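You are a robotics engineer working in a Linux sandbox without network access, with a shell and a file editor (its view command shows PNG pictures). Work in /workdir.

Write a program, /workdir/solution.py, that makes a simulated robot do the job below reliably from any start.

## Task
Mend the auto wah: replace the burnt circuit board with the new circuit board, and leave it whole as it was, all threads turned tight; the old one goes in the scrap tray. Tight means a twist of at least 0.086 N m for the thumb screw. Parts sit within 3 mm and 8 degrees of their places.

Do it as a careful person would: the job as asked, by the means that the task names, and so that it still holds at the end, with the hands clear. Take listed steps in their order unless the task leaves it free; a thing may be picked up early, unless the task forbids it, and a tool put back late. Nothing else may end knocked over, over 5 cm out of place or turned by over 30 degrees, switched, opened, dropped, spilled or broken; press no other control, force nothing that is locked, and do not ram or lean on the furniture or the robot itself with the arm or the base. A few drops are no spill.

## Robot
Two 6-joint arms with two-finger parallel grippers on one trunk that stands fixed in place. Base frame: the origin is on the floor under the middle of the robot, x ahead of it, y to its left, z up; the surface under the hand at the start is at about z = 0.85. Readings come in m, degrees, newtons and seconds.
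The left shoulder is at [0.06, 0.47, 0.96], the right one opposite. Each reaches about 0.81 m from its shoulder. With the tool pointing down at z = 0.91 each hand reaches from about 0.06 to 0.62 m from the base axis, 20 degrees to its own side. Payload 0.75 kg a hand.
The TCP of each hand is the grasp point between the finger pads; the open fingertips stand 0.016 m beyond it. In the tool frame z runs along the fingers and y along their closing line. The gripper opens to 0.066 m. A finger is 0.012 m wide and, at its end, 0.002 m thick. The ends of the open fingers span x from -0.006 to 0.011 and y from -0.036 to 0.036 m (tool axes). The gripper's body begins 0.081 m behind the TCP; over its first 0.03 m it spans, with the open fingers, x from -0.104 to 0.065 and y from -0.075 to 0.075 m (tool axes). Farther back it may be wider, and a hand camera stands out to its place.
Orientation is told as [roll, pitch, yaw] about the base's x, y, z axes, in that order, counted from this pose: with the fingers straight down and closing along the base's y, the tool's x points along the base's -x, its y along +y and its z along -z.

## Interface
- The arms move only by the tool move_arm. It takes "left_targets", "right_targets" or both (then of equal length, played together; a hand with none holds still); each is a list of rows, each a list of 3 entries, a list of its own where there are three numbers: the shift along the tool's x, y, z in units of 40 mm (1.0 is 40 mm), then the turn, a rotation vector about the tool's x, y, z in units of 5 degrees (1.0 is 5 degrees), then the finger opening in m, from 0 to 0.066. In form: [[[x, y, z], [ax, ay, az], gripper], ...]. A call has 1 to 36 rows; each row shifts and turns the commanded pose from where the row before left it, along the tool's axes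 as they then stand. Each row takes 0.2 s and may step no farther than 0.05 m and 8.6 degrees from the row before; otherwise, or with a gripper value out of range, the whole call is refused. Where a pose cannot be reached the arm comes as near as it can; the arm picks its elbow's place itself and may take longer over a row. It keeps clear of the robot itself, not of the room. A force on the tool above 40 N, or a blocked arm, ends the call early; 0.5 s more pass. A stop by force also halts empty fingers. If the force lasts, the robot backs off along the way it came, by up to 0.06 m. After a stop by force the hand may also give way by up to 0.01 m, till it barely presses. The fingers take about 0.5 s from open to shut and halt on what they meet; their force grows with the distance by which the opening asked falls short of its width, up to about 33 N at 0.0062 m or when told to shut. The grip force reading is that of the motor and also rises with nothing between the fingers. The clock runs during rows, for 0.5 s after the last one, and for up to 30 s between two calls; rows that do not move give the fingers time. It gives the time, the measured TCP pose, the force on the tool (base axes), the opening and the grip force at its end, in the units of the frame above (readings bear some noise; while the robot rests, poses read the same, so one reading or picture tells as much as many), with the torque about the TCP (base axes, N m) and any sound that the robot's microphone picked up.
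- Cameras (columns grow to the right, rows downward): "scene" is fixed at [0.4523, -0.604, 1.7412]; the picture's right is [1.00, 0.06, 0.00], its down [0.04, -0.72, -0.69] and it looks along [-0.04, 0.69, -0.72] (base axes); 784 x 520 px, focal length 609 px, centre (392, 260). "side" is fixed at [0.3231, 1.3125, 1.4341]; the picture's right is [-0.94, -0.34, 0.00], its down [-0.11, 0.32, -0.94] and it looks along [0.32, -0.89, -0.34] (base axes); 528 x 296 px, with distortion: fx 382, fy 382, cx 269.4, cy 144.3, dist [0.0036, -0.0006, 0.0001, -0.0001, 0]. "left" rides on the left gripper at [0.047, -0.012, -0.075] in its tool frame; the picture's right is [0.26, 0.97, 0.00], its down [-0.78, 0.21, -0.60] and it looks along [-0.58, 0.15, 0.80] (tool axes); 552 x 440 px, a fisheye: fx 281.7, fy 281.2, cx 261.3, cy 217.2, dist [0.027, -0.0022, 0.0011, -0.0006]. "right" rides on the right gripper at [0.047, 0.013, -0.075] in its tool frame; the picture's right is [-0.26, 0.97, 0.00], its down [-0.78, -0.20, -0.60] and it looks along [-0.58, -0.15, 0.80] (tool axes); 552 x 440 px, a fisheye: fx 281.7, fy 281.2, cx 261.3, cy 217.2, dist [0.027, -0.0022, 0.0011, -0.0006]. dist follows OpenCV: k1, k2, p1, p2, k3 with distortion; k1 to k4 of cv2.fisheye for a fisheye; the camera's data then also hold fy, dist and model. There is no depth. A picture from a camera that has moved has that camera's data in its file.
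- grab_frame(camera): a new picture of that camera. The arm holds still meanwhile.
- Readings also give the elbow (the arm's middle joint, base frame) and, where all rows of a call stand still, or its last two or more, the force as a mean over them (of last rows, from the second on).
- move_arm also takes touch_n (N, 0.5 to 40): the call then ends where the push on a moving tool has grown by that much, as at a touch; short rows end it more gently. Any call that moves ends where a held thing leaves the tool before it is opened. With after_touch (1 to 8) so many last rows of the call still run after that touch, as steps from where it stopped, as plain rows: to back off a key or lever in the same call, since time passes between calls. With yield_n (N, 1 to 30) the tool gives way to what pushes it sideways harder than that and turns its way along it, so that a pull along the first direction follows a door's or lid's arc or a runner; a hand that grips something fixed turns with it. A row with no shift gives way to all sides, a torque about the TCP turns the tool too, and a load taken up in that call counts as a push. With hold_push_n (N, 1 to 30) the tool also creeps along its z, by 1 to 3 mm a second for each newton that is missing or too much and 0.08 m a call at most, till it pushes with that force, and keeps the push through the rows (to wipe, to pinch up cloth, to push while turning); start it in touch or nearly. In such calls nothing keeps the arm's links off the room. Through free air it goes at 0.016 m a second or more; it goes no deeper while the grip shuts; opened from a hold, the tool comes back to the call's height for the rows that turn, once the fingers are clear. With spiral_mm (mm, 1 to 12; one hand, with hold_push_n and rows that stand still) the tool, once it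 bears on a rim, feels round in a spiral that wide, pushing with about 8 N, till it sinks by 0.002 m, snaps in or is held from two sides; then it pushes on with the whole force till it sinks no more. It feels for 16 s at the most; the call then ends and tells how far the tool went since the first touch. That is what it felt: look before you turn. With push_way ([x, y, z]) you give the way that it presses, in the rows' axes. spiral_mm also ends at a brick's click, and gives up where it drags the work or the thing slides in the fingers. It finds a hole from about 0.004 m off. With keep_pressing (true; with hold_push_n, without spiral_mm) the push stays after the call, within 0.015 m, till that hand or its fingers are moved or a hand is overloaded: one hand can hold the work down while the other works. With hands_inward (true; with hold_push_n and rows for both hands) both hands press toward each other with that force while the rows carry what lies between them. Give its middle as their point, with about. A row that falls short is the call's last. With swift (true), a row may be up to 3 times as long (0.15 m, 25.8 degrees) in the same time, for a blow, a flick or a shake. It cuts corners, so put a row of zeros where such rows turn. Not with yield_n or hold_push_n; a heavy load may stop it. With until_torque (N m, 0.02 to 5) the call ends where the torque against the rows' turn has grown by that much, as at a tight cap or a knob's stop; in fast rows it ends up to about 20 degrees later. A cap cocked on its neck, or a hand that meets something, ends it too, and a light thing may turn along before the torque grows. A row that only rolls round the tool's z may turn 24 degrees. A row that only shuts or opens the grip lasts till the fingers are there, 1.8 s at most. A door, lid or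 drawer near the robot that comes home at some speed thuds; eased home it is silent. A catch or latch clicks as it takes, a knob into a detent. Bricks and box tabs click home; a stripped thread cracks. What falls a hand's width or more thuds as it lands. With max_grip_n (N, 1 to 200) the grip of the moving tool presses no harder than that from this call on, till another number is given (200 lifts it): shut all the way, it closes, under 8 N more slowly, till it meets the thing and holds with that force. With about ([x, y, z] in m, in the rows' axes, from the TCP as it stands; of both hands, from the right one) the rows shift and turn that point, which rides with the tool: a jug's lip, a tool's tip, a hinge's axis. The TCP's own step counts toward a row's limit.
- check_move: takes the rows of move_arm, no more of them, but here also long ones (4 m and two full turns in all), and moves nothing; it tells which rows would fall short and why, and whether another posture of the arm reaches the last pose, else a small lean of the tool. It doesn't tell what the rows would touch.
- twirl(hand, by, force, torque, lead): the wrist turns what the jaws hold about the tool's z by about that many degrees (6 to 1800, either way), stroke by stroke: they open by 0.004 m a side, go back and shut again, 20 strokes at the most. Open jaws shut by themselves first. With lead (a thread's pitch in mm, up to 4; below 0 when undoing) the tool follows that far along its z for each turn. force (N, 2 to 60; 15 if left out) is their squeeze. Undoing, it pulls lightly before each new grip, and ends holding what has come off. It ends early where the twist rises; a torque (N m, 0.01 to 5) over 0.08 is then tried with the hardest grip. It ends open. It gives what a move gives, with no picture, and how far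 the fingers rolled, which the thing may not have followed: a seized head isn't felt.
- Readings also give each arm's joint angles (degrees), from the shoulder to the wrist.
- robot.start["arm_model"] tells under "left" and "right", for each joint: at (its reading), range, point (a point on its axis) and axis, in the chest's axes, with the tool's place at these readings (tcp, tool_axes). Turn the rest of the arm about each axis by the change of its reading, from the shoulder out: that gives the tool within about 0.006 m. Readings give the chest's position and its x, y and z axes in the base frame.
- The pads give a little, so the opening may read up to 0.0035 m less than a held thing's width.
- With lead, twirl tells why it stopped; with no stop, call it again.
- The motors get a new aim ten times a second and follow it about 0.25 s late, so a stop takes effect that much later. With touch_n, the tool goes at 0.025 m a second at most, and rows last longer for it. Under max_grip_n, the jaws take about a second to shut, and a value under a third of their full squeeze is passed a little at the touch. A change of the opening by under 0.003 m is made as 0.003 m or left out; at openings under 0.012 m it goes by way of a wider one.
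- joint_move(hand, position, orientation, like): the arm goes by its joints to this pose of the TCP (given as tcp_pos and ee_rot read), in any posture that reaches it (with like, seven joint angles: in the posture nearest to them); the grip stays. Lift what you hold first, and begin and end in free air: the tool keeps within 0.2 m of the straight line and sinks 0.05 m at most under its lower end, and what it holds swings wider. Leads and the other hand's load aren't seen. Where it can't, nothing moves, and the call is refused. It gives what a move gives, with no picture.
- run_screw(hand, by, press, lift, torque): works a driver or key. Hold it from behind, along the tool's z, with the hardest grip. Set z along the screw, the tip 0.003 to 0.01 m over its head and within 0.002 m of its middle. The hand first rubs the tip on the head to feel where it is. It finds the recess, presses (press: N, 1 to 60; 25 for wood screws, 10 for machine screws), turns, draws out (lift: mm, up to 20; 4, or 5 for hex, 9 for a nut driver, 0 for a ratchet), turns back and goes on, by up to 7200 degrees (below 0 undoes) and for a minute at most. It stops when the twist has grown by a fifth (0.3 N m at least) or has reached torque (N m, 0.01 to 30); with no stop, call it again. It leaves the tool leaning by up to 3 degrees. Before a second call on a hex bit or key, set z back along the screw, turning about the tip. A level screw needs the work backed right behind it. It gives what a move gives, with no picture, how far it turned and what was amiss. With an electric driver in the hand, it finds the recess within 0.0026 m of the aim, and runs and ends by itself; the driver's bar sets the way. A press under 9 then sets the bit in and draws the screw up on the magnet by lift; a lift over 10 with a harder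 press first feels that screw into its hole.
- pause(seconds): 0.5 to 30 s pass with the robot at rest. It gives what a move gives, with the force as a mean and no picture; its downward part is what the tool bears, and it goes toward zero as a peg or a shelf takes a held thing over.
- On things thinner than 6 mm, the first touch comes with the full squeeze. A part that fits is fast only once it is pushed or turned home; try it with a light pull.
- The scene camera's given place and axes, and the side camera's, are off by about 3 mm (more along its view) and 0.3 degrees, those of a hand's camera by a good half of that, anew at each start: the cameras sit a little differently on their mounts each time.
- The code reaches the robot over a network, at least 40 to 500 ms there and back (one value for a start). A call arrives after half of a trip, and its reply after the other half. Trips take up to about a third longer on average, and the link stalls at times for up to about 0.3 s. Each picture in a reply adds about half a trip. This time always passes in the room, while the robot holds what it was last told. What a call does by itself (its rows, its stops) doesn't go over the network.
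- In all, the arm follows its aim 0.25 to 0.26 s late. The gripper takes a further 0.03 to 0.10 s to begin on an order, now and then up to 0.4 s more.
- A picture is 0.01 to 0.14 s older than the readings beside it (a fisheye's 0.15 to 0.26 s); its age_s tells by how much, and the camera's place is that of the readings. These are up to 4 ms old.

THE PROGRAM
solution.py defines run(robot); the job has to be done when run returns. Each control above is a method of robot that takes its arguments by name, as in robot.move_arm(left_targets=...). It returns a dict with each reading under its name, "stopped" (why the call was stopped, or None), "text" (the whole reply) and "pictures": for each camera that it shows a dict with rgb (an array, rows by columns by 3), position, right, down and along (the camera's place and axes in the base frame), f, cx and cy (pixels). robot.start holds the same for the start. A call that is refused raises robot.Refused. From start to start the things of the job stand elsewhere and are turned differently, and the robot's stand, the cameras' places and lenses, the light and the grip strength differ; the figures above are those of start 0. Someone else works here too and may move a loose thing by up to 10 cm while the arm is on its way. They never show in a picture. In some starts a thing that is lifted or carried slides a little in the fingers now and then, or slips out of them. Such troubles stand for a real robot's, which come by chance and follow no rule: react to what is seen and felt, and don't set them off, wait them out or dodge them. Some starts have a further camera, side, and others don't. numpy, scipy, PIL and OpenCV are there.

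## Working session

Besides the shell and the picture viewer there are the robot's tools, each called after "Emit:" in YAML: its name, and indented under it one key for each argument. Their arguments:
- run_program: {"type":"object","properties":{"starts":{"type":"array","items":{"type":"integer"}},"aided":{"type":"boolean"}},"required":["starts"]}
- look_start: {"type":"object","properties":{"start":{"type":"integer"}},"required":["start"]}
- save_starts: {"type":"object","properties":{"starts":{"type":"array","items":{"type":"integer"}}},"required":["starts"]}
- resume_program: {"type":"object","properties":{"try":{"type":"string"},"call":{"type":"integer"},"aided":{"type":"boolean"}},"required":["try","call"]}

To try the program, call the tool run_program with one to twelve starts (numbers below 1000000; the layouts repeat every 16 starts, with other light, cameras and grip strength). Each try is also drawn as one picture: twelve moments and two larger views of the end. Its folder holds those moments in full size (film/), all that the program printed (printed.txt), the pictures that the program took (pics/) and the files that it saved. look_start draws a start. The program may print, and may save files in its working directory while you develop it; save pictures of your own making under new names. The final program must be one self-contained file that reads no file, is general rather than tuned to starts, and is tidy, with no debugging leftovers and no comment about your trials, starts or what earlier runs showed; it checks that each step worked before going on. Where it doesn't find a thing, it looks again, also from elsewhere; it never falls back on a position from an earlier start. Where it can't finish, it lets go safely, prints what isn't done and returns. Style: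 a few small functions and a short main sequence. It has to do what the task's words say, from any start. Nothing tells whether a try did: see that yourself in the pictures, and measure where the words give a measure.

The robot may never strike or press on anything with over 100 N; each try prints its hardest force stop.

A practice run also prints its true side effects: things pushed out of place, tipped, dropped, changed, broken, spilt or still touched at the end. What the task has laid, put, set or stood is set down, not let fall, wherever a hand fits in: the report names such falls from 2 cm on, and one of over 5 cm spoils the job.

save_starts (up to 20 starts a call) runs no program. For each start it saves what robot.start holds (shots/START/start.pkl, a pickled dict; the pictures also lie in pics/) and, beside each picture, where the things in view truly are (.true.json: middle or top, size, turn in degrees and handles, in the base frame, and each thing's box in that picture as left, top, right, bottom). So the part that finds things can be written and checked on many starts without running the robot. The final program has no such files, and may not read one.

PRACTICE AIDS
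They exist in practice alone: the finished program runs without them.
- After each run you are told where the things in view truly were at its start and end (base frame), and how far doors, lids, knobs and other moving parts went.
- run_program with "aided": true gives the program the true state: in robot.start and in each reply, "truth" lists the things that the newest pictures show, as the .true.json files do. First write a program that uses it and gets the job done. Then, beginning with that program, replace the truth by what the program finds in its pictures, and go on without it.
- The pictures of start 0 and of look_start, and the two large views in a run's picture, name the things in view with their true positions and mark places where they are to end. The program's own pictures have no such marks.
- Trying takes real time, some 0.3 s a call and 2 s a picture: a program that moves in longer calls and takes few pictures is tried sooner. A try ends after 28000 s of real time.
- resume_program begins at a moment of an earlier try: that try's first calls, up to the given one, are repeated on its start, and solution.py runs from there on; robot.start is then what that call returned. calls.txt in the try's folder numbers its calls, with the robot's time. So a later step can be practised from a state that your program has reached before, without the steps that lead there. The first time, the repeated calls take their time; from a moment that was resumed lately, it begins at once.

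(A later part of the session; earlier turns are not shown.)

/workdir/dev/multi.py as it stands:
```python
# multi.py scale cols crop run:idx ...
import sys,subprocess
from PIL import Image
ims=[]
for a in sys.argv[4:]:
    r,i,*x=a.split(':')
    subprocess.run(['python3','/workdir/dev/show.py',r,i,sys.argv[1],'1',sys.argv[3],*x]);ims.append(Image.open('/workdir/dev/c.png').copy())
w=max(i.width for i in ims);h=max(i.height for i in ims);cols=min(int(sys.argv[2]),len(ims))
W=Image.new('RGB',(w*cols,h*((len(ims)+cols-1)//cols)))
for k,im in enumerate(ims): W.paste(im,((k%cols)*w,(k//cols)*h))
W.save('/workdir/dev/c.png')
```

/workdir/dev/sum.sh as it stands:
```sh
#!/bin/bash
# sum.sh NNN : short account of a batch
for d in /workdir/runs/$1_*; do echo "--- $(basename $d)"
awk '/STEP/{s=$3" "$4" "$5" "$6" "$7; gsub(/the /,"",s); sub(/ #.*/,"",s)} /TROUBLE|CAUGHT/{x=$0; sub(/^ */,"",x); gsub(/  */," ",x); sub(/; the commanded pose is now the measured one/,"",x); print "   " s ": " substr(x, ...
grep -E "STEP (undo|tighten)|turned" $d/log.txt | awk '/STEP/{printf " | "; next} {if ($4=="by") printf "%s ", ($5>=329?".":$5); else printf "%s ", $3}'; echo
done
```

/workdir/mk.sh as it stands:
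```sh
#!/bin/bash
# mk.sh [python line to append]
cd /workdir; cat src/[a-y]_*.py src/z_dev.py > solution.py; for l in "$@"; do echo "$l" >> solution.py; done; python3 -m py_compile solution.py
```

```bash
cd /workdir; grep -h -i "crack\|sound\|thud\|click" runs/02[56]_*/log.txt | sed 's/.*gap [0-9.]* [0-9.]*//' | sort | uniq -c | sort -rn | head; for r in 16 27 31; do grep "turned.*by" runs/026_start$r/log.txt | sed 's/tool.*F \[/F [/' | cut -c1-230 | tail -7; echo; done
```

```text
#1030 turned 0.8 by 330 left t=1198.0 F [7.1, -9.1, 4.9] T [0.28, -0.04, 0.0] gap 0.0144 33.1 
#1040 turned 0.2 by 49 left t=1211.3 F [-1.4, 2.7, 0.7] T [-0.17, -0.03, -0.02] gap 0.0144 33.1 stopped in row 7 (left hand): the torque grew by the amount asked; the commanded pose is now the measured one
#1052 turned 0.2 by 329 left t=1229.2 F [-2.9, 2.4, 1.6] T [0.1, 0.04, 0.02] gap 0.0144 32.7 
#1066 turned -0.5 by 163 left t=1251.6 F [-2.9, 5.9, -3.2] T [-0.21, -0.03, -0.1] gap 0.0144 32.8 stopped in row 19 (left hand): the torque grew by the amount asked; the commanded pose is now the measured one
#1078 turned -0.9 by 32 left t=1265.0 F [-1.5, 2.4, -2.4] T [-0.05, 0.12, -0.2] gap 0.0147 32.6 stopped in row 5 (left hand): the torque grew by the amount asked; the commanded pose is now the measured one
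#1087 turned -0.7 by 11 left t=1273.9 F [2.4, -3.3, 2.0] T [0.09, 0.23, -0.18] gap 0.0147 32.6 stopped in row 3 (left hand): the torque grew by the amount asked; the commanded pose is now the measured one
#1098 turned -0.7 by 9 left t=1284.1 F [1.2, -1.4, 0.8] T [-0.17, 0.01, -0.23] gap 0.0147 33.0 stopped in row 3 (left hand): the torque grew by the amount asked; the commanded pose is now the measured one

#1088 turned 0.0 by 330 left t=1284.6 F [-2.5, 2.3, 2.2] T [-0.01, -0.01, 0.03] gap 0.0145 33.1 
#1100 turned -1.0 by 329 left t=1305.0 F [-2.7, 1.6, 4.0] T [-0.33, -0.13, 0.02] gap 0.0145 32.7 
#1111 turned -1.7 by 41 left t=1319.0 F [1.0, -0.9, 1.3] T [0.09, 0.17, -0.04] gap 0.0145 33.4 stopped in row 7 (left hand): the torque grew by the amount asked; the commanded pose is now the measured one
#1124 turned -1.8 by 55 left t=1332.8 F [1.9, -1.1, 2.6] T [0.16, 0.18, -0.05] gap 0.0145 33.4 stopped in row 8 (left hand): the torque grew by the amount asked; the commanded pose is now the measured one
#1137 turned -2.0 by 62 left t=1346.4 F [1.3, -1.9, 1.2] T [0.24, 0.26, -0.11] gap 0.0145 33.0 stopped in row 8 (left hand): the torque grew by the amount asked; the commanded pose is now the measured one
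#1149 turned -2.1 by 5 left t=1358.0 F [0.0, -0.7, -1.1] T [-0.1, -0.13, -0.11] gap 0.0145 33.5 stopped in row 3 (left hand): the torque grew by the amount asked; the commanded pose is now the measured one
#1158 turned -2.1 by 18 left t=1367.0 F [1.7, -0.7, -0.1] T [0.08, 0.2, -0.23] gap 0.0145 33.3 stopped in row 3 (left hand): the torque grew by the amount asked; the commanded pose is now the measured one

#2211 turned 3.3 by 330 left t=2270.1 F [-1.0, 1.5, -3.1] T [0.07, 0.23, 0.01] gap 0.0146 33.3 
#2222 turned 2.5 by 329 left t=2290.3 F [-6.6, 7.3, 0.1] T [-0.23, -0.07, 0.03] gap 0.0144 33.0 
#2233 turned 1.9 by 329 left t=2310.3 F [11.2, -14.2, 1.0] T [0.31, 0.1, -0.01] gap 0.0144 33.0 
#2241 turned 1.4 by 330 left t=2327.8 F [3.2, -4.6, -2.8] T [0.04, -0.2, 0.04] gap 0.0146 32.7 
#2250 turned 0.7 by 231 left t=2344.7 F [7.1, -8.6, 0.6] T [0.09, 0.08, -0.15] gap 0.0146 33.3 stopped in row 26 (left hand): the torque grew by the amount asked; the commanded pose is now the measured one
#2263 turned 0.4 by 6 left t=2359.1 F [6.2, -7.3, 1.6] T [0.02, 0.11, -0.25] gap 0.0144 32.7 stopped in row 3 (left hand): the torque grew by the amount asked; the commanded pose is now the measured one
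#2275 turned 0.3 by 7 left t=2370.3 F [-8.4, 11.2, 0.0] T [-0.19, -0.02, -0.25] gap 0.0146 32.7 stopped in row 3 (left hand): the torque grew by the amount asked; the commanded pose is now the measured one
```

```bash
cd /workdir; ./mk.sh "MAX_TROUBLES=8"; cp -r src src_old5; df -h /workdir | tail -1; du -sh runs
```

```text
/dev/vda        252G  5.8G   76G   8% /
4.3G	runs
```

Emit:
run_program:
  starts: [35,36,39,40,45,46,41,42,43,37,38,47]
  aided: true

```text
start 35: the program ran to its end; ended at 1336 s after 1040 calls; force stops 0; side effects: none; picture: runs/027_start35/film.png
truly, at the start (base frame, m): new circuit board middle [0.289, -0.105, 0.859], turned -79.0 degrees; back plate middle [0.36, 0.07, 0.912], turned -90.0 degrees; thumb screw middle [0.36, 0.121, 0.91], turned -90.0 degrees; thumb screw middle [0.36, 0.019, 0.91], turned -90.0 degrees; wah scrap top [0.434, -0.112, 0.854], turned -72.0 degrees; wah pedal case middle [0.36, 0.07, 0.883], turned -90.0 degrees; scrap tray middle [0.434, -0.112, 0.864], turned -72.0 degrees; test button middle [0.614, 0.162, 0.887], slid to -0.0 (shut 0.0, open 0.004); nine-volt battery middle [0.585, -0.065, 0.874], turned -117.0 degrees; tip tinner tin lid middle [0.59, 0.33, 0.865], turned -90.0 degrees; guitar pick middle [0.546, 0.377, 0.851], turned 21.0 degrees; tip tinner tin middle [0.59, 0.33, 0.857], turned -90.0 degrees; nine-volt battery middle [0.6, 0.03, 0.874], turned -98.0 degrees; battery tester middle [0.63, 0.14, 0.865], turned -90.0 degrees; guitar pick middle [0.562, 0.43, 0.851], turned -16.0 degrees; nine-volt battery middle [0.645, -0.005, 0.874], turned -56.0 degrees
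truly, at the end (base frame, m): back plate middle [0.359, 0.07, 0.912], turned -90.0 degrees; thumb screw middle [0.359, 0.121, 0.91], turned -5.0 degrees; thumb screw middle [0.36, 0.019, 0.91], turned -45.0 degrees; burnt circuit board middle [0.435, -0.107, 0.863], turned -72.0 degrees; wah scrap top [0.434, -0.112, 0.854], turned -72.0 degrees; guitar pick middle [0.546, 0.377, 0.851], turned 21.0 degrees; guitar pick middle [0.562, 0.43, 0.851], turned -16.0 degrees; tip tinner tin lid middle [0.59, 0.33, 0.865], turned -90.0 degrees; tip tinner tin middle [0.59, 0.33, 0.857], turned -90.0 degrees; old tone pot middle [0.624, 0.42, 0.875], turned -90.0 degrees; jack socket middle [0.627, 0.48, 0.883], turned -90.0 degrees; soldering jig middle [0.63, 0.45, 0.865], turned -90.0 degrees; scrap tray middle [0.434, -0.112, 0.864], turned -72.0 degrees; wah pedal case middle [0.36, 0.07, 0.883], turned -90.0 degrees; desoldering wick middle [0.669, 0.298, 0.854], turned -75.0 degrees
truly, parts that move: test button slides from 0 (shut) to 4 (open) mm: -0 at the start, -0 to -0 on the way, -0 at the end
Setback: the fingers don't get down to the new board.
The auto wah is mended.

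start 36: the program ran to its end; ended at 1412 s after 1151 calls; force stops 0; side effects: none; picture: runs/027_start36/film.png
truly, at the start (base frame, m): new circuit board middle [0.355, -0.049, 0.859], turned -111.0 degrees; back plate middle [0.41, 0.12, 0.912], turned -90.0 degrees; thumb screw middle [0.41, 0.171, 0.91], turned -90.0 degrees; thumb screw middle [0.41, 0.069, 0.91], turned -90.0 degrees; wah scrap top [0.5, -0.072, 0.854], turned -81.0 degrees; wah pedal case middle [0.41, 0.12, 0.883], turned -90.0 degrees; scrap tray middle [0.5, -0.072, 0.864], turned -81.0 degrees; nine-volt battery middle [0.635, -0.015, 0.874], turned -117.0 degrees
truly, at the end (base frame, m): new circuit board middle [0.409, 0.121, 0.893], turned -90.0 degrees; back plate middle [0.41, 0.12, 0.912], turned -90.0 degrees; thumb screw middle [0.409, 0.172, 0.91], turned -6.0 degrees; thumb screw middle [0.409, 0.07, 0.91], turned -1.0 degrees; burnt circuit board middle [0.5, -0.071, 0.863], turned 10.0 degrees; wah scrap top [0.5, -0.071, 0.854], turned -81.0 degrees; wah pedal case middle [0.409, 0.121, 0.883], turned -90.0 degrees; guitar pick middle [0.596, 0.427, 0.851], turned 21.0 degrees; guitar pick middle [0.612, 0.48, 0.851], turned -16.0 degrees; tip tinner tin lid middle [0.64, 0.38, 0.865], turned -90.0 degrees; tip tinner tin middle [0.64, 0.38, 0.857], turned -90.0 degrees; old tone pot middle [0.674, 0.47, 0.875], turned -90.0 degrees; soldering jig middle [0.68, 0.5, 0.865], turned -90.0 degrees; jack socket middle [0.676, 0.53, 0.883], turned -90.0 degrees
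truly, parts that move: test button slides from 0 (shut) to 4 (open) mm: -0 at the start, -0 to -0 on the way, -0 at the end
Setback: the left hand was stopped: stopped in row 8 (left hand): the held thing left the tool; the commanded pose is now the measured one.
Setback: the burnt board has shifted.
Setback: the burnt board was not where it had been.
The auto wah is mended.

start 39: the program ran to its end; ended at 1196 s after 1051 calls; force stops 0; side effects: none; picture: runs/027_start39/film.png
truly, at the start (base frame, m): new circuit board middle [0.296, -0.168, 0.859], turned -158.0 degrees; back plate middle [0.36, 0.07, 0.912], turned -90.0 degrees; thumb screw middle [0.36, 0.121, 0.91], turned -90.0 degrees; thumb screw middle [0.36, 0.019, 0.91], turned -90.0 degrees; wah scrap top [0.443, -0.131, 0.854], turned -88.0 degrees; wah pedal case middle [0.36, 0.07, 0.883], turned -90.0 degrees; scrap tray middle [0.443, -0.131, 0.864], turned -88.0 degrees; test button middle [0.614, 0.162, 0.887], slid to -0.0 (shut 0.0, open 0.004); nine-volt battery middle [0.6, 0.03, 0.874], turned -98.0 degrees; battery tester middle [0.63, 0.14, 0.865], turned -90.0 degrees; tip tinner tin lid middle [0.59, 0.33, 0.865], turned -90.0 degrees; guitar pick middle [0.546, 0.377, 0.851], turned 21.0 degrees; nine-volt battery middle [0.585, -0.065, 0.874], turned -117.0 degrees; tip tinner tin middle [0.59, 0.33, 0.857], turned -90.0 degrees; nine-volt battery middle [0.645, -0.005, 0.874], turned -56.0 degrees; guitar pick middle [0.562, 0.43, 0.851], turned -16.0 degrees
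truly, at the end (base frame, m): new circuit board middle [0.36, 0.07, 0.893], turned -90.0 degrees; back plate middle [0.36, 0.071, 0.912], turned -90.0 degrees; thumb screw middle [0.361, 0.121, 0.91], turned 1.0 degrees; thumb screw middle [0.36, 0.019, 0.91], turned -1.0 degrees; burnt circuit board middle [0.438, -0.133, 0.863], turned -91.0 degrees; wah scrap top [0.443, -0.13, 0.854], turned -88.0 degrees; guitar pick middle [0.546, 0.377, 0.851], turned 21.0 degrees; guitar pick middle [0.562, 0.43, 0.851], turned -16.0 degrees; tip tinner tin lid middle [0.59, 0.33, 0.865], turned -90.0 degrees; tip tinner tin middle [0.59, 0.33, 0.857], turned -90.0 degrees; scrap tray middle [0.443, -0.13, 0.864], turned -88.0 degrees; old tone pot middle [0.624, 0.42, 0.875], turned -90.0 degrees; jack socket middle [0.626, 0.48, 0.883], turned -90.0 degrees; soldering jig middle [0.63, 0.45, 0.865], turned -90.0 degrees; wah pedal case middle [0.36, 0.07, 0.883], turned -90.0 degrees; desoldering wick middle [0.669, 0.299, 0.854], turned -75.0 degrees
truly, parts that move: test button slides from 0 (shut) to 4 (open) mm: -0 at the start, -0 to -0 on the way, -0 at the end
The auto wah is mended.

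start 40: the program ran to its end; ended at 1268 s after 1100 calls; force stops 0; side effects: none; picture: runs/027_start40/film.png
truly, at the start (base frame, m): new circuit board middle [0.28, -0.083, 0.859], turned -85.0 degrees; back plate middle [0.36, 0.12, 0.912], turned -90.0 degrees; thumb screw middle [0.36, 0.171, 0.91], turned -90.0 degrees; thumb screw middle [0.36, 0.069, 0.91], turned -90.0 degrees; wah scrap top [0.432, -0.071, 0.854], turned -102.0 degrees; wah pedal case middle [0.36, 0.12, 0.883], turned -90.0 degrees; scrap tray middle [0.432, -0.071, 0.864], turned -102.0 degrees; test button middle [0.614, 0.212, 0.887], slid to -0.0 (shut 0.0, open 0.004); tip tinner tin lid middle [0.59, 0.38, 0.865], turned -90.0 degrees; battery tester middle [0.63, 0.19, 0.865], turned -90.0 degrees; guitar pick middle [0.546, 0.427, 0.851], turned 21.0 degrees; tip tinner tin middle [0.59, 0.38, 0.857], turned -90.0 degrees; nine-volt battery middle [0.585, -0.015, 0.874], turned -117.0 degrees; nine-volt battery middle [0.6, 0.08, 0.874], turned -98.0 degrees; guitar pick middle [0.562, 0.48, 0.851], turned -16.0 degrees; nine-volt battery middle [0.645, 0.045, 0.874], turned -56.0 degrees
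truly, at the end (base frame, m): new circuit board middle [0.359, 0.121, 0.893], turned -90.0 degrees; back plate middle [0.359, 0.12, 0.912], turned -90.0 degrees; thumb screw middle [0.359, 0.171, 0.91], turned -15.0 degrees; thumb screw middle [0.36, 0.069, 0.91], turned -46.0 degrees; burnt circuit board middle [0.432, -0.07, 0.863], turned -86.0 degrees; wah scrap top [0.432, -0.071, 0.854], turned -102.0 degrees; guitar pick middle [0.546, 0.427, 0.851], turned 21.0 degrees; wah pedal case middle [0.36, 0.12, 0.883], turned -90.0 degrees; guitar pick middle [0.562, 0.48, 0.851], turned -16.0 degrees; tip tinner tin lid middle [0.59, 0.38, 0.865], turned -90.0 degrees; tip tinner tin middle [0.59, 0.38, 0.857], turned -90.0 degrees; old tone pot middle [0.624, 0.47, 0.875], turned -90.0 degrees; soldering jig middle [0.63, 0.5, 0.865], turned -90.0 degrees; jack socket middle [0.627, 0.53, 0.883], turned -90.0 degrees; test button middle [0.614, 0.212, 0.887], slid to -0.0 (shut 0.0, open 0.004); desoldering wick middle [0.669, 0.348, 0.854], turned -75.0 degrees
truly, parts that move: test button slides from 0 (shut) to 4 (open) mm: -0 at the start, -0 to -0 on the way, -0 at the end
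Setback: the fingers don't get down to the new board.
The auto wah is mended.

start 45: the program ran to its end; ended at 769 s after 496 calls; force stops 0; side effects: none; picture: runs/027_start45/film.png
truly, at the start (base frame, m): new circuit board middle [0.334, -0.168, 0.859], turned 92.0 degrees; back plate middle [0.41, -0.03, 0.912], turned -90.0 degrees; thumb screw middle [0.41, 0.021, 0.91], turned -90.0 degrees; thumb screw middle [0.41, -0.081, 0.91], turned -90.0 degrees; wah scrap top [0.497, -0.212, 0.854], turned -78.0 degrees; wah pedal case middle [0.41, -0.03, 0.883], turned -90.0 degrees; scrap tray middle [0.497, -0.212, 0.864], turned -78.0 degrees; nine-volt battery middle [0.635, -0.165, 0.874], turned -117.0 degrees; nine-volt battery middle [0.65, -0.07, 0.874], turned -98.0 degrees; test button middle [0.664, 0.062, 0.887], slid to -0.0 (shut 0.0, open 0.004)
truly, at the end (base frame, m): new circuit board middle [0.334, -0.168, 0.859], turned 92.0 degrees; blue battery middle [0.378, -0.273, 0.858], turned -89.0 degrees; back plate middle [0.345, 0.116, 0.857], turned 0.0 degrees; thumb screw middle [0.335, -0.008, 0.865], turned 28.0 degrees; thumb screw middle [0.335, -0.051, 0.865], turned -2.0 degrees; burnt circuit board middle [0.486, -0.208, 0.863], turned -73.0 degrees; wah scrap top [0.498, -0.212, 0.854], turned -78.0 degrees; scrap tray middle [0.498, -0.212, 0.864], turned -78.0 degrees; guitar pick middle [0.612, 0.33, 0.851], turned -16.0 degrees; guitar pick middle [0.596, 0.277, 0.851], turned 21.0 degrees; jack socket middle [0.676, 0.38, 0.883], turned -90.0 degrees; old tone pot middle [0.674, 0.32, 0.875], turned -90.0 degrees; soldering jig middle [0.68, 0.35, 0.865], turned -90.0 degrees; tip tinner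 tin lid middle [0.64, 0.23, 0.865], turned -90.0 degrees; tip tinner tin middle [0.64, 0.23, 0.857], turned -90.0 degrees
truly, parts that move: test button slides from 0 (shut) to 4 (open) mm: -0 at the start, -0 to -0 on the way, -0 at the end
Setback: no hand can move the burnt board.
Setback: no hand can move the burnt board.
Setback: no hand can move the burnt board.
Setback: no hand can move the burnt board.
Setback: no hand can move the burnt board.
Setback: no hand can move the burnt board.
Setback: no hand can move the burnt board.
Not done: take out the burnt board, fit the new board, put the battery back, put the back plate on, put the first screw back, put the second screw back, tighten the first screw, tighten the second screw, put the burnt board in the scrap tray.

start 46: the program ran to its end; ended at 2037 s after 1248 calls; force stops 0; side effects: none; picture: runs/027_start46/film.png
truly, at the start (base frame, m): new circuit board middle [0.348, -0.027, 0.859], turned 30.0 degrees; back plate middle [0.41, 0.12, 0.912], turned -90.0 degrees; thumb screw middle [0.41, 0.171, 0.91], turned -90.0 degrees; thumb screw middle [0.41, 0.069, 0.91], turned -90.0 degrees; wah scrap top [0.51, -0.081, 0.854], turned -120.0 degrees; wah pedal case middle [0.41, 0.12, 0.883], turned -90.0 degrees; scrap tray middle [0.51, -0.081, 0.864], turned -120.0 degrees; nine-volt battery middle [0.635, -0.015, 0.874], turned -117.0 degrees; test button middle [0.664, 0.212, 0.887], slid to -0.0 (shut 0.0, open 0.004); nine-volt battery middle [0.65, 0.08, 0.874], turned -98.0 degrees; battery tester middle [0.68, 0.19, 0.865], turned -90.0 degrees
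truly, at the end (base frame, m): new circuit board middle [0.41, 0.12, 0.893], turned -90.0 degrees; back plate middle [0.41, 0.12, 0.912], turned -90.0 degrees; burnt circuit board middle [0.51, -0.081, 0.863], turned 60.0 degrees; wah scrap top [0.51, -0.081, 0.854], turned -120.0 degrees; wah pedal case middle [0.41, 0.12, 0.883], turned -90.0 degrees; guitar pick middle [0.596, 0.427, 0.851], turned 21.0 degrees; guitar pick middle [0.612, 0.48, 0.851], turned -16.0 degrees; tip tinner tin lid middle [0.64, 0.38, 0.865], turned -90.0 degrees; tip tinner tin middle [0.64, 0.38, 0.857], turned -90.0 degrees; old tone pot middle [0.674, 0.47, 0.875], turned -90.0 degrees; soldering jig middle [0.68, 0.5, 0.865], turned -90.0 degrees; jack socket middle [0.677, 0.53, 0.883], turned -90.0 degrees
truly, parts that move: test button slides from 0 (shut) to 4 (open) mm: -0 at the start, -0 to -0 on the way, -0 at the end
Setback: the burnt board has shifted.
Setback: the burnt board was not where it had been.
The auto wah is mended.

start 41: the program ran to its end; ended at 1367 s after 1056 calls; force stops 0; side effects: none; picture: runs/027_start41/film.png
truly, at the start (base frame, m): new circuit board middle [0.284, -0.008, 0.859], turned -92.0 degrees; back plate middle [0.36, 0.17, 0.912], turned -90.0 degrees; thumb screw middle [0.36, 0.221, 0.91], turned -90.0 degrees; thumb screw middle [0.36, 0.119, 0.91], turned -90.0 degrees; wah scrap top [0.422, -0.024, 0.854], turned -95.0 degrees; scrap tray middle [0.422, -0.024, 0.864], turned -95.0 degrees; wah pedal case middle [0.36, 0.17, 0.883], turned -90.0 degrees; nine-volt battery middle [0.585, 0.035, 0.874], turned -117.0 degrees; test button middle [0.614, 0.262, 0.887], slid to -0.0 (shut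 0.0, open 0.004); tip tinner tin lid middle [0.59, 0.43, 0.865], turned -90.0 degrees; guitar pick middle [0.546, 0.477, 0.851], turned 21.0 degrees; tip tinner tin middle [0.59, 0.43, 0.857], turned -90.0 degrees; nine-volt battery middle [0.6, 0.13, 0.874], turned -98.0 degrees; spare pickup middle [0.619, -0.068, 0.859], turned -70.0 degrees; battery tester middle [0.63, 0.24, 0.865], turned -90.0 degrees; nine-volt battery middle [0.645, 0.095, 0.874], turned -56.0 degrees
truly, at the end (base frame, m): new circuit board middle [0.36, 0.17, 0.893], turned -90.0 degrees; back plate middle [0.36, 0.17, 0.912], turned -90.0 degrees; thumb screw middle [0.359, 0.221, 0.91], turned -7.0 degrees; thumb screw middle [0.36, 0.119, 0.91], turned -55.0 degrees; burnt circuit board middle [0.423, -0.027, 0.863], turned -80.0 degrees; wah scrap top [0.422, -0.025, 0.854], turned -95.0 degrees; wah pedal case middle [0.36, 0.17, 0.883], turned -90.0 degrees; guitar pick middle [0.546, 0.477, 0.851], turned 21.0 degrees; tip tinner tin lid middle [0.59, 0.43, 0.865], turned -90.0 degrees; tip tinner tin middle [0.59, 0.43, 0.857], turned -90.0 degrees; guitar pick middle [0.562, 0.53, 0.851], turned -16.0 degrees; old tone pot middle [0.624, 0.52, 0.875], turned -90.0 degrees; test button middle [0.614, 0.262, 0.887], slid to -0.0 (shut 0.0, open 0.004); soldering jig middle [0.63, 0.55, 0.865], turned -90.0 degrees; jack socket middle [0.627, 0.58, 0.883], turned -90.0 degrees; desoldering wick middle [0.669, 0.398, 0.854], turned -75.0 degrees
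truly, parts that move: test button slides from 0 (shut) to 4 (open) mm: -0 at the start, -0 to -0 on the way, -0 at the end
The auto wah is mended.

start 42: the program ran to its end; ended at 1492 s after 1033 calls; force stops 0; side effects: none; picture: runs/027_start42/film.png
truly, at the start (base frame, m): new circuit board middle [0.33, -0.184, 0.859], turned -18.0 degrees; back plate middle [0.41, 0.02, 0.912], turned -90.0 degrees; thumb screw middle [0.41, 0.071, 0.91], turned -90.0 degrees; thumb screw middle [0.41, -0.031, 0.91], turned -90.0 degrees; wah scrap top [0.51, -0.139, 0.854], turned 98.0 degrees; wah pedal case middle [0.41, 0.02, 0.883], turned -90.0 degrees; scrap tray middle [0.51, -0.139, 0.864], turned 98.0 degrees; nine-volt battery middle [0.635, -0.115, 0.874], turned -117.0 degrees; nine-volt battery middle [0.65, -0.02, 0.874], turned -98.0 degrees; test button middle [0.664, 0.112, 0.887], slid to -0.0 (shut 0.0, open 0.004); spare pickup middle [0.669, -0.218, 0.859], turned -70.0 degrees
truly, at the end (base frame, m): new circuit board middle [0.41, 0.02, 0.893], turned -90.0 degrees; back plate middle [0.41, 0.02, 0.912], turned -90.0 degrees; thumb screw middle [0.41, 0.071, 0.91], turned -14.0 degrees; thumb screw middle [0.41, -0.031, 0.91], turned -38.0 degrees; burnt circuit board middle [0.51, -0.137, 0.863], turned -81.0 degrees; wah scrap top [0.51, -0.138, 0.854], turned 98.0 degrees; guitar pick middle [0.596, 0.327, 0.851], turned 21.0 degrees; guitar pick middle [0.612, 0.38, 0.851], turned -16.0 degrees; scrap tray middle [0.51, -0.138, 0.864], turned 98.0 degrees; tip tinner tin lid middle [0.64, 0.28, 0.865], turned -90.0 degrees; tip tinner tin middle [0.64, 0.28, 0.857], turned -90.0 degrees; old tone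 pot middle [0.674, 0.37, 0.875], turned -90.0 degrees; jack socket middle [0.676, 0.43, 0.883], turned -90.0 degrees; soldering jig middle [0.68, 0.4, 0.865], turned -90.0 degrees
truly, parts that move: test button slides from 0 (shut) to 4 (open) mm: -0 at the start, -0 to -0 on the way, -0 at the end
The auto wah is mended.

start 43: the program ran to its end; ended at 1478 s after 1126 calls; force stops 0; side effects: none; picture: runs/027_start43/film.png
truly, at the start (base frame, m): new circuit board middle [0.362, -0.09, 0.859], turned 6.0 degrees; back plate middle [0.41, 0.17, 0.912], turned -90.0 degrees; thumb screw middle [0.41, 0.221, 0.91], turned -90.0 degrees; thumb screw middle [0.41, 0.119, 0.91], turned -90.0 degrees; wah scrap top [0.477, 0.032, 0.854], turned 178.0 degrees; wah pedal case middle [0.41, 0.17, 0.883], turned -90.0 degrees; scrap tray middle [0.477, 0.032, 0.864], turned 178.0 degrees; test button middle [0.664, 0.262, 0.887], slid to -0.0 (shut 0.0, open 0.004); guitar pick middle [0.596, 0.477, 0.851], turned 21.0 degrees; tip tinner tin lid middle [0.64, 0.43, 0.865], turned -90.0 degrees; tip tinner tin middle [0.64, 0.43, 0.857], turned -90.0 degrees; nine-volt battery middle [0.635, 0.035, 0.874], turned -117.0 degrees; battery tester middle [0.68, 0.24, 0.865], turned -90.0 degrees; nine-volt battery middle [0.65, 0.13, 0.874], turned -98.0 degrees; guitar pick middle [0.612, 0.53, 0.851], turned -16.0 degrees; old tone pot middle [0.674, 0.52, 0.875], turned -90.0 degrees
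truly, at the end (base frame, m): new circuit board middle [0.41, 0.17, 0.893], turned -90.0 degrees; back plate middle [0.41, 0.171, 0.912], turned -90.0 degrees; thumb screw middle [0.41, 0.221, 0.91], turned -21.0 degrees; thumb screw middle [0.409, 0.119, 0.91], turned -5.0 degrees; burnt circuit board middle [0.476, 0.036, 0.863], turned -18.0 degrees; wah scrap top [0.477, 0.032, 0.854], turned 178.0 degrees; wah pedal case middle [0.41, 0.17, 0.883], turned -90.0 degrees; guitar pick middle [0.596, 0.477, 0.851], turned 21.0 degrees; tip tinner tin lid middle [0.64, 0.43, 0.865], turned -90.0 degrees; guitar pick middle [0.612, 0.53, 0.851], turned -16.0 degrees; tip tinner tin middle [0.64, 0.43, 0.857], turned -90.0 degrees; old tone pot middle [0.674, 0.52, 0.875], turned -90.0 degrees; test button middle [0.664, 0.262, 0.887], slid to -0.0 (shut 0.0, open 0.004)
truly, parts that move: test button slides from 0 (shut) to 4 (open) mm: -0 at the start, -0 to -0 on the way, -0 at the end
The auto wah is mended.

start 37: the program ran to its end; ended at 1536 s after 1019 calls; force stops 0; side effects: none; picture: runs/027_start37/film.png
truly, at the start (base frame, m): new circuit board middle [0.353, -0.148, 0.859], turned 75.0 degrees; back plate middle [0.41, 0.02, 0.912], turned -90.0 degrees; thumb screw middle [0.41, 0.071, 0.91], turned -90.0 degrees; thumb screw middle [0.41, -0.031, 0.91], turned -90.0 degrees; wah scrap top [0.506, -0.189, 0.854], turned -81.0 degrees; wah pedal case middle [0.41, 0.02, 0.883], turned -90.0 degrees; scrap tray middle [0.506, -0.189, 0.864], turned -81.0 degrees; nine-volt battery middle [0.635, -0.115, 0.874], turned -117.0 degrees; test button middle [0.664, 0.112, 0.887], slid to -0.0 (shut 0.0, open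 0.004); nine-volt battery middle [0.65, -0.02, 0.874], turned -98.0 degrees
truly, at the end (base frame, m): new circuit board middle [0.41, 0.019, 0.893], turned -89.0 degrees; back plate middle [0.41, 0.02, 0.912], turned -89.0 degrees; thumb screw middle [0.409, 0.071, 0.91], turned -16.0 degrees; thumb screw middle [0.41, -0.031, 0.91], turned -50.0 degrees; burnt circuit board middle [0.508, -0.188, 0.863], turned -81.0 degrees; wah scrap top [0.507, -0.188, 0.854], turned -81.0 degrees; scrap tray middle [0.507, -0.188, 0.864], turned -81.0 degrees; guitar pick middle [0.596, 0.327, 0.851], turned 21.0 degrees; guitar pick middle [0.612, 0.38, 0.851], turned -16.0 degrees; tip tinner tin lid middle [0.64, 0.28, 0.865], turned -90.0 degrees; tip tinner tin middle [0.64, 0.28, 0.857], turned -90.0 degrees; old tone pot middle [0.674, 0.37, 0.875], turned -90.0 degrees; jack socket middle [0.677, 0.43, 0.883], turned -90.0 degrees; soldering jig middle [0.68, 0.4, 0.865], turned -90.0 degrees
truly, parts that move: test button slides from 0 (shut) to 4 (open) mm: -0 at the start, -0 to -0 on the way, -0 at the end
The auto wah is mended.

start 38: the program ran to its end; ended at 1285 s after 1013 calls; force stops 0; side effects: none; picture: runs/027_start38/film.png
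truly, at the start (base frame, m): new circuit board middle [0.285, -0.26, 0.859], turned 69.0 degrees; back plate middle [0.36, -0.03, 0.912], turned -90.0 degrees; thumb screw middle [0.36, 0.021, 0.91], turned -90.0 degrees; thumb screw middle [0.36, -0.081, 0.91], turned -90.0 degrees; wah scrap top [0.455, -0.208, 0.854], turned -90.0 degrees; wah pedal case middle [0.36, -0.03, 0.883], turned -90.0 degrees; scrap tray middle [0.455, -0.208, 0.864], turned -90.0 degrees; nine-volt battery middle [0.585, -0.165, 0.874], turned -117.0 degrees; nine-volt battery middle [0.6, -0.07, 0.874], turned -98.0 degrees; test button middle [0.614, 0.062, 0.887], slid to -0.0 (shut 0.0, open 0.004); nine-volt battery middle [0.645, -0.105, 0.874], turned -56.0 degrees; battery tester middle [0.63, 0.04, 0.865], turned -90.0 degrees; spare pickup middle [0.619, -0.268, 0.859], turned -70.0 degrees; tip tinner tin lid middle [0.59, 0.23, 0.865], turned -90.0 degrees; guitar pick middle [0.546, 0.277, 0.851], turned 21.0 degrees; tip tinner tin middle [0.59, 0.23, 0.857], turned -90.0 degrees
truly, at the end (base frame, m): new circuit board middle [0.36, -0.03, 0.893], turned -89.0 degrees; back plate middle [0.36, -0.03, 0.912], turned -90.0 degrees; thumb screw middle [0.36, 0.021, 0.91], turned -12.0 degrees; thumb screw middle [0.36, -0.081, 0.91], turned -40.0 degrees; burnt circuit board middle [0.458, -0.206, 0.863], turned -90.0 degrees; wah scrap top [0.456, -0.208, 0.854], turned -90.0 degrees; scrap tray middle [0.456, -0.208, 0.864], turned -90.0 degrees; guitar pick middle [0.562, 0.33, 0.851], turned -16.0 degrees; guitar pick middle [0.546, 0.277, 0.851], turned 21.0 degrees; jack socket middle [0.626, 0.38, 0.883], turned -90.0 degrees; old tone pot middle [0.624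, 0.32, 0.875], turned -90.0 degrees; soldering jig middle [0.63, 0.35, 0.865], turned -90.0 degrees; tip tinner tin lid middle [0.59, 0.23, 0.865], turned -90.0 degrees; tip tinner tin middle [0.59, 0.23, 0.857], turned -90.0 degrees; spare pickup middle [0.619, -0.268, 0.859], turned -70.0 degrees; nine-volt battery middle [0.585, -0.165, 0.874], turned -117.0 degrees
truly, parts that move: test button slides from 0 (shut) to 4 (open) mm: -0 at the start, -0 to -0 on the way, -0 at the end
The auto wah is mended.

start 47: the program ran to its end; ended at 1414 s after 1174 calls; force stops 0; side effects: none; picture: runs/027_start47/film.png
truly, at the start (base frame, m): new circuit board middle [0.342, -0.089, 0.859], turned -95.0 degrees; back plate middle [0.41, 0.07, 0.912], turned -90.0 degrees; thumb screw middle [0.41, 0.121, 0.91], turned -90.0 degrees; thumb screw middle [0.41, 0.019, 0.91], turned -90.0 degrees; wah scrap top [0.465, -0.144, 0.854], turned -86.0 degrees; wah pedal case middle [0.41, 0.07, 0.883], turned -90.0 degrees; scrap tray middle [0.465, -0.144, 0.864], turned -86.0 degrees; test button middle [0.664, 0.162, 0.887], slid to -0.0 (shut 0.0, open 0.004); nine-volt battery middle [0.635, -0.065, 0.874], turned -117.0 degrees; nine-volt battery middle [0.65, 0.03, 0.874], turned -98.0 degrees; guitar pick middle [0.596, 0.377, 0.851], turned 21.0 degrees; tip tinner tin lid middle [0.64, 0.33, 0.865], turned -90.0 degrees
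truly, at the end (base frame, m): new circuit board middle [0.409, 0.07, 0.893], turned -90.0 degrees; back plate middle [0.409, 0.071, 0.912], turned -90.0 degrees; thumb screw middle [0.409, 0.019, 0.91], turned -21.0 degrees; burnt circuit board middle [0.463, -0.141, 0.863], turned -87.0 degrees; wah scrap top [0.465, -0.144, 0.854], turned -86.0 degrees; guitar pick middle [0.596, 0.377, 0.851], turned 21.0 degrees; guitar pick middle [0.612, 0.43, 0.851], turned -16.0 degrees; scrap tray middle [0.465, -0.144, 0.864], turned -86.0 degrees; tip tinner tin lid middle [0.64, 0.33, 0.865], turned -90.0 degrees; wah pedal case middle [0.409, 0.07, 0.883], turned -90.0 degrees; tip tinner tin middle [0.64, 0.33, 0.857], turned -90.0 degrees; old tone pot middle [0.674, 0.42, 0.875], turned -90.0 degrees; jack socket middle [0.677, 0.48, 0.883], turned -90.0 degrees; soldering jig middle [0.68, 0.45, 0.865], turned -90.0 degrees
truly, parts that move: test button slides from 0 (shut) to 4 (open) mm: -0 at the start, -0 to -0 on the way, -0 at the end
Setback: the battery has shifted.
Setback: the battery was not where it had been.
The auto wah is mended.
```

```bash
cd /workdir; dev/sum.sh 027 8 | cut -c1-200; awk '/STEP take out the burnt/{p=1} p' runs/027_start45/log.txt | cut -c1-250 | grep -v "miss\|TRUE [tw]\|TRUE b[al]\|TRUE new" | head -40
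```

```text
--- 027_start35
   fit new board: !!! TROUBLE the fingers don't get down to the new board #501 t=636
 | -0.4 0.4 1.0 1.6 2.4 3.0 3.6 4.0  | -0.0 0.3 0.5 1.3 2.0 2.7 3.2 4.0 4.2  | . . . . . . 213 19 5  | . . . . 29 . . 190 12 5 
--- 027_start36
   put back plate on: !!! TROUBLE the left hand was stopped: stopped in row 8 (left hand): the held thing left the tool #602 t=696
   put burnt board in: !!! TROUBLE the burnt board has shifted #1063 t=1296
   put burnt board in: !!! TROUBLE the burnt board was not where it had been #1081 t=1324
 | 0.2 -0.1 1.1 1.9 3.0 3.4 4.1 4.7  | -0.0 0.7 1.2 1.9 2.7 3.1 3.7 4.3  | . . . . . . 207 12 7  | . . . . . . 217 4 15 
--- 027_start37
 | -0.3 0.3 1.2 1.6 2.4 3.1 3.5 4.5  | -0.5 -0.1 0.6 1.3 1.7 2.4 2.9 3.9 3.1  | . . . . . . 63 150 4 12  | . . . . . . 230 7 8 
--- 027_start38
 | -0.4 0.2 0.8 1.4 2.1 2.7 3.4 4.1  | -0.7 0.1 0.7 1.3 2.0 2.6 3.2 3.1 3.2  | . . . . . . 213 4 20  | . . . . . . 203 9 21 
--- 027_start39
 | -0.2 0.5 1.1 1.8 2.4 3.2 3.7 3.7  | -0.2 0.4 1.1 1.7 2.4 3.6 4.4 3.8  | . . . . . . 214 5 13  | . . . . . . 213 7 8 
--- 027_start40
   fit new board: !!! TROUBLE the fingers don't get down to the new board #525 t=595
 | 0.1 0.7 1.3 2.1 2.7 3.2 4.2 4.8  | -1.2 -0.6 0.2 0.6 1.6 2.1 2.9 3.0 3.7  | . . . . . . 213 7 14  | . . . . . . 215 9 14 
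--- 027_start41
 | -0.6 0.5 1.1 2.1 2.8 3.2 3.9 3.6  | -0.6 0.1 0.5 1.2 1.8 2.5 2.9 2.6 4.0  | . . . . . . 208 14 20  | . . . . . . 212 29 11 
--- 027_start42
   put second screw in: CAUGHT thumb screw [0. 0.] [ 0.1 -0. 11.4 1.8 -0.5 -0. ]
   put second screw back: CAUGHT thumb screw [0. 0.] [ 0.8 0.8 6.6 -0.1 0.4 0. ]
 | -0.3 0.4 1.1 1.8 2.4 3.1 3.7 4.5  | -0.9 -0.2 0.3 1.3 1.9 2.6 3.1 4.2 3.5  | . . . . . . 91 132 3 6  | . . . . . . 217 4 21 
--- 027_start43
   take out burnt board: CAUGHT burnt board [0. 0.] [ 2.1 0.8 11.6 -0.5 -1.4 0.2]
   put back plate on: CAUGHT back plate [0. 0.] [ 1.1 -1.3 3.9 0.2 -1.6 0.1]
 | 0.1 0.9 1.4 1.9 2.9 3.5 4.8 4.6  | -0.1 0.3 0.9 1.6 2.1 2.7 3.1 3.4  | . . . . . . 88 120 26 6  | . . . . . . 218 5 6 
--- 027_start45
   take out burnt board: !!! TROUBLE no hand can move the burnt board #485 t=754
   take out burnt board: !!! TROUBLE no hand can move the burnt board #486 t=754
   take out burnt board: !!! TROUBLE no hand can move the burnt board #487 t=754
   take out burnt board: !!! TROUBLE no hand can move the burnt board #488 t=754
   take out burnt board: !!! TROUBLE no hand can move the burnt board #489 t=754
   take out burnt board: !!! TROUBLE no hand can move the burnt board #490 t=754
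   take out burnt board: !!! TROUBLE no hand can move the burnt board #491 t=754
 | -0.3 0.4 1.2 1.9 2.5 3.2 3.8 4.3  | -0.3 0.2 0.8 1.1 1.7 2.5 3.1 3.7 4.2 
--- 027_start46
   put burnt board in: !!! TROUBLE the burnt board has shifted #1132 t=1829
   put burnt board in: !!! TROUBLE the burnt board was not where it had been #1153 t=1881
   put burnt board in: CAUGHT burnt board [0. 0.] [ 1.5 2.4 11.9 1.1 -0.5 0.1]
 | -0.4 0.6 1.4 1.9 2.5 3.1 3.9 4.2  | -0.3 -0.2 0.4 1.3 1.7 2.3 2.9 3.4 2.6  | . . . . . . 223 19 4  | . . . . . . 213 7 5 
--- 027_start47
   put battery back: !!! TROUBLE the battery has shifted #582 t=684
   put battery back: !!! TROUBLE the battery was not where it had been #606 t=714
   put second screw back: CAUGHT thumb screw [0. 0.] [-0.4 -0.5 8.5 -0. -1. -0.3]
   put second screw back: CAUGHT thumb screw [0. 0.] [-0.1 -0.4 8.1 0.3 0.1 -0.2]
   put second screw back: CAUGHT thumb screw [1. 0.] [ 1.8 -0.2 9.5 -1. -0.9 -0.1]
 | -0.3 0.6 1.1 1.8 2.3 3.1 3.7 4.2  | -0.7 -0.3 0.3 0.6 1.4 2.3 2.9 3.5 2.7  | . . . . . . 187 20 6  | . . . . 139 250 . . 172 4 7 
=== STEP take out the burnt board #419 t=662
   PLAN burnt board right yaw 75 lean 8 to scrap tray [0.    0.    0.004] 0 cost 0.61
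   LOOK 51 #424 right [ 1.6 -0.3 -1.9 -3.5  0.4  0.4] tray 0.95 [498.7, -210.1, 850.0] [0.0, 0.0, 10.8]
   LOOK 52 #428 right [ 1.7 -0.5 -2.3 -3.4  0.4  0.7] tray 0.98 [498.7, -210.1, 850.0] [0.0, 0.0, 10.8]
   LOOK 53 #433 right [ 1.4  0.1 -2.2 -3.3 -0.3  1.2] board 0.94 [0.1, -0.2, -24.0] [0.0, 0.0, 0.2] | case 0.98 [406.9, -25.1, 908.0] [0.0, 0.0, -0.0]
   LOOK 54 #437 right [ 1.  -0.2 -2.4 -3.3 -0.4  1.5] board 0.91 [0.2, -0.2, -24.0] [0.0, 0.0, 0.2] | case 0.99 [406.9, -25.1, 908.0] [0.0, 0.0, -0.0]
   glide 0.7,1.3,-7.9/0.0 0.1,1.2,-7.1/1.7 0.4,-0.3,-4.0/1.2 -0.1,-1.1,-1.2/1.4 0.3,-0.3,2.7/-1.3 rot [-0.2 -0.2  0. ]
   LOOK 55 #443 right [ 0.8  0.  -2.6 -3.3 -0.5  1.6] board 0.91 [0.2, -0.3, -24.0] [0.0, 0.0, 0.2] | case 0.94 [406.9, -25.1, 908.0] [0.0, 0.0, -0.0]
   glide! 0.6,-0.4,-8.7/0.0 0.8,-0.2,-5.5/-0.2 0.3,-1.0,-4.3/1.4 0.2,-0.7,-2.0/2.0 1.0,0.5,3.4/-1.3 rot [-0.  -0.2  0. ]
#448 gripped right t=705.5 tool [ 0.4066 -0.0011  0.9029] [1.7, -11.1, 73.4] F [-0.3, 1.7, 2.8] T [-0.18, -0.24, -0.06] gap 0.0184 32.6 
   SHOT 56 #454 right
   load board 0.89 [-25.7, -6.6, -15.1] [-7.9, 2.2, -75.2] [0.89]
   load board 0.86 [-25.6, -6.6, -15.0] [-7.7, 2.0, -75.2] [0.86]
   LOOK 57 #458 right [ 1.6 -0.6 -2.2 -3.3  0.4  0.8] tray 0.98 [498.7, -210.1, 850.0] [0.0, 0.0, 10.8]
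   glide 1.0,-0.0,-14.7/0.0 0.3,-0.8,-14.5/2.4 -0.6,-0.9,-13.6/4.5 0.5,-0.4,-9.5/3.4 0.2,-0.6,-7.1/3.9 -0.4,0.7,-3.0/2.8 -0.5,0.6,-1.1/3.9 -0.6,0.4,-0.2/4.1 rot [-0.5  0.4  0.1]
   load board 0.89 [-25.7, -6.6, -15.0] [-7.7, 2.1, -75.2] [0.89]
   LOOK 58 #467 right [ 1.4 -0.8 -2.3 -3.3  0.4  0.9] tray 1.00 [498.7, -210.1, 850.0] [0.0, 0.0, 10.8]
   glide -0.2,0.6,-8.7/0.0 -0.4,0.7,-6.5/0.7 -0.5,-0.0,-3.5/0.7 0.9,-0.3,-0.2/0.4 rot [-0.6  0.3  0.3]
   glide! 0.9,-0.3,-5.7/0.0 0.8,-0.0,-2.4/-1.3 0.4,-0.6,0.5/-2.3 rot [-0.5  0.1  0.2]
   glide! 0.0,0.0,-20.0/0.0 -0.7,-0.2,-19.0/1.7 -0.8,-0.3,-16.1/1.5 0.0,0.3,-13.4/1.5 -0.2,0.0,-12.1/2.9 -0.6,-0.2,-12.0/5.5 rot [-0.3  0.4  0.2]
   load board 0.85 [-25.7, -6.6, -14.5] [-8.9, 2.3, -75.3] [0.85]
   LOOK 59 #479 right [ 1.4 -0.8 -2.3 -3.3  0.4  0.9] tray 0.00 [498.7, -210.1, 850.0] [0.0, 0.0, 10.8]
   DOWN at [ 0.4  0.8 -0.1 -0.3 -0.6 -0.5] True
   LOOK 60 #484 right [ 1.6 -1.2 -1.8 -3.2  0.6  1. ] board 0.11 [0.0, 0.0, 4.0] [0.0, 0.0, 0.0] | tray 0.97 [498.7, -210.1, 850.0] [0.0, 0.0, 10.8]
   TRUE burnt circuit board [0.486, -0.208, 0.863] -73.0 0 [0.854, 0.872]
!!! TROUBLE no hand can move the burnt board #485 t=754
   TRUE burnt circuit board [0.486, -0.208, 0.863] -73.0 0 [0.854, 0.872]
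   TRUE scrap tray [0.498, -0.212, 0.864] -78.0 0 [0.85, 0.878]
!!! TROUBLE no hand can move the burnt board #486 t=754
   TRUE burnt circuit board [0.486, -0.208, 0.863] -73.0 0 [0.854, 0.872]
   TRUE scrap tray [0.498, -0.212, 0.864] -78.0 0 [0.85, 0.878]
!!! TROUBLE no hand can move the burnt board #487 t=754
   TRUE burnt circuit board [0.486, -0.208, 0.863] -73.0 0 [0.854, 0.872]
   TRUE scrap tray [0.498, -0.212, 0.864] -78.0 0 [0.85, 0.878]
!!! TROUBLE no hand can move the burnt board #488 t=754
   TRUE burnt circuit board [0.486, -0.208, 0.863] -73.0 0 [0.854, 0.872]
   TRUE scrap tray [0.498, -0.212, 0.864] -78.0 0 [0.85, 0.878]
!!! TROUBLE no hand can move the burnt board #489 t=754
   TRUE burnt circuit board [0.486, -0.208, 0.863] -73.0 0 [0.854, 0.872]
   TRUE scrap tray [0.498, -0.212, 0.864] -78.0 0 [0.85, 0.878]
```

```bash
cd /workdir; python3 dev/multi.py 1.3 3 - 027_start45:58 027_start45:59 027_start45:60;  awk '/LOOK 59/{p=1} /TROUBLE/{p=0} p' runs/027_start45/log.txt | cut -c1-250; grep -n "" runs/027_start45/calls.txt | sed -n 476,486p | cut -c1-300
```

```text
   LOOK 59 #479 right [ 1.4 -0.8 -2.3 -3.3  0.4  0.9] tray 0.00 [498.7, -210.1, 850.0] [0.0, 0.0, 10.8]
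   DOWN at [ 0.4  0.8 -0.1 -0.3 -0.6 -0.5] True
   miss [ 1.4  1.1 11.6  1.  -1.4 -0.1] bias [ 0.5  1.4  0.7  0.3 -0.5 -0.3] 
   miss [-0.5  0.1  3.   0.   0.   0.1] bias [ 0.3  1.4  2.2  0.3 -0.5 -0.2] 
   LOOK 60 #484 right [ 1.6 -1.2 -1.8 -3.2  0.6  1. ] board 0.11 [0.0, 0.0, 4.0] [0.0, 0.0, 0.0] | tray 0.97 [498.7, -210.1, 850.0] [0.0, 0.0, 10.8]
   TRUE burnt circuit board [0.486, -0.208, 0.863] -73.0 0 [0.854, 0.872]
   TRUE wah pedal case [0.409, -0.031, 0.883] -90.0 0 [0.858, 0.908]
476:476 743.0 s move_arm
477:477 744.2 s move_arm
478:478 745.6 s pause
479:479 746.0 s grab_frame
480:480 748.1 s move_arm
481:481 750.4 s move_arm
482:482 752.1 s move_arm
483:483 753.5 s pause
484:484 753.9 s grab_frame
485:485 754.7 s grab_frame
486:486 755.4 s grab_frame
```

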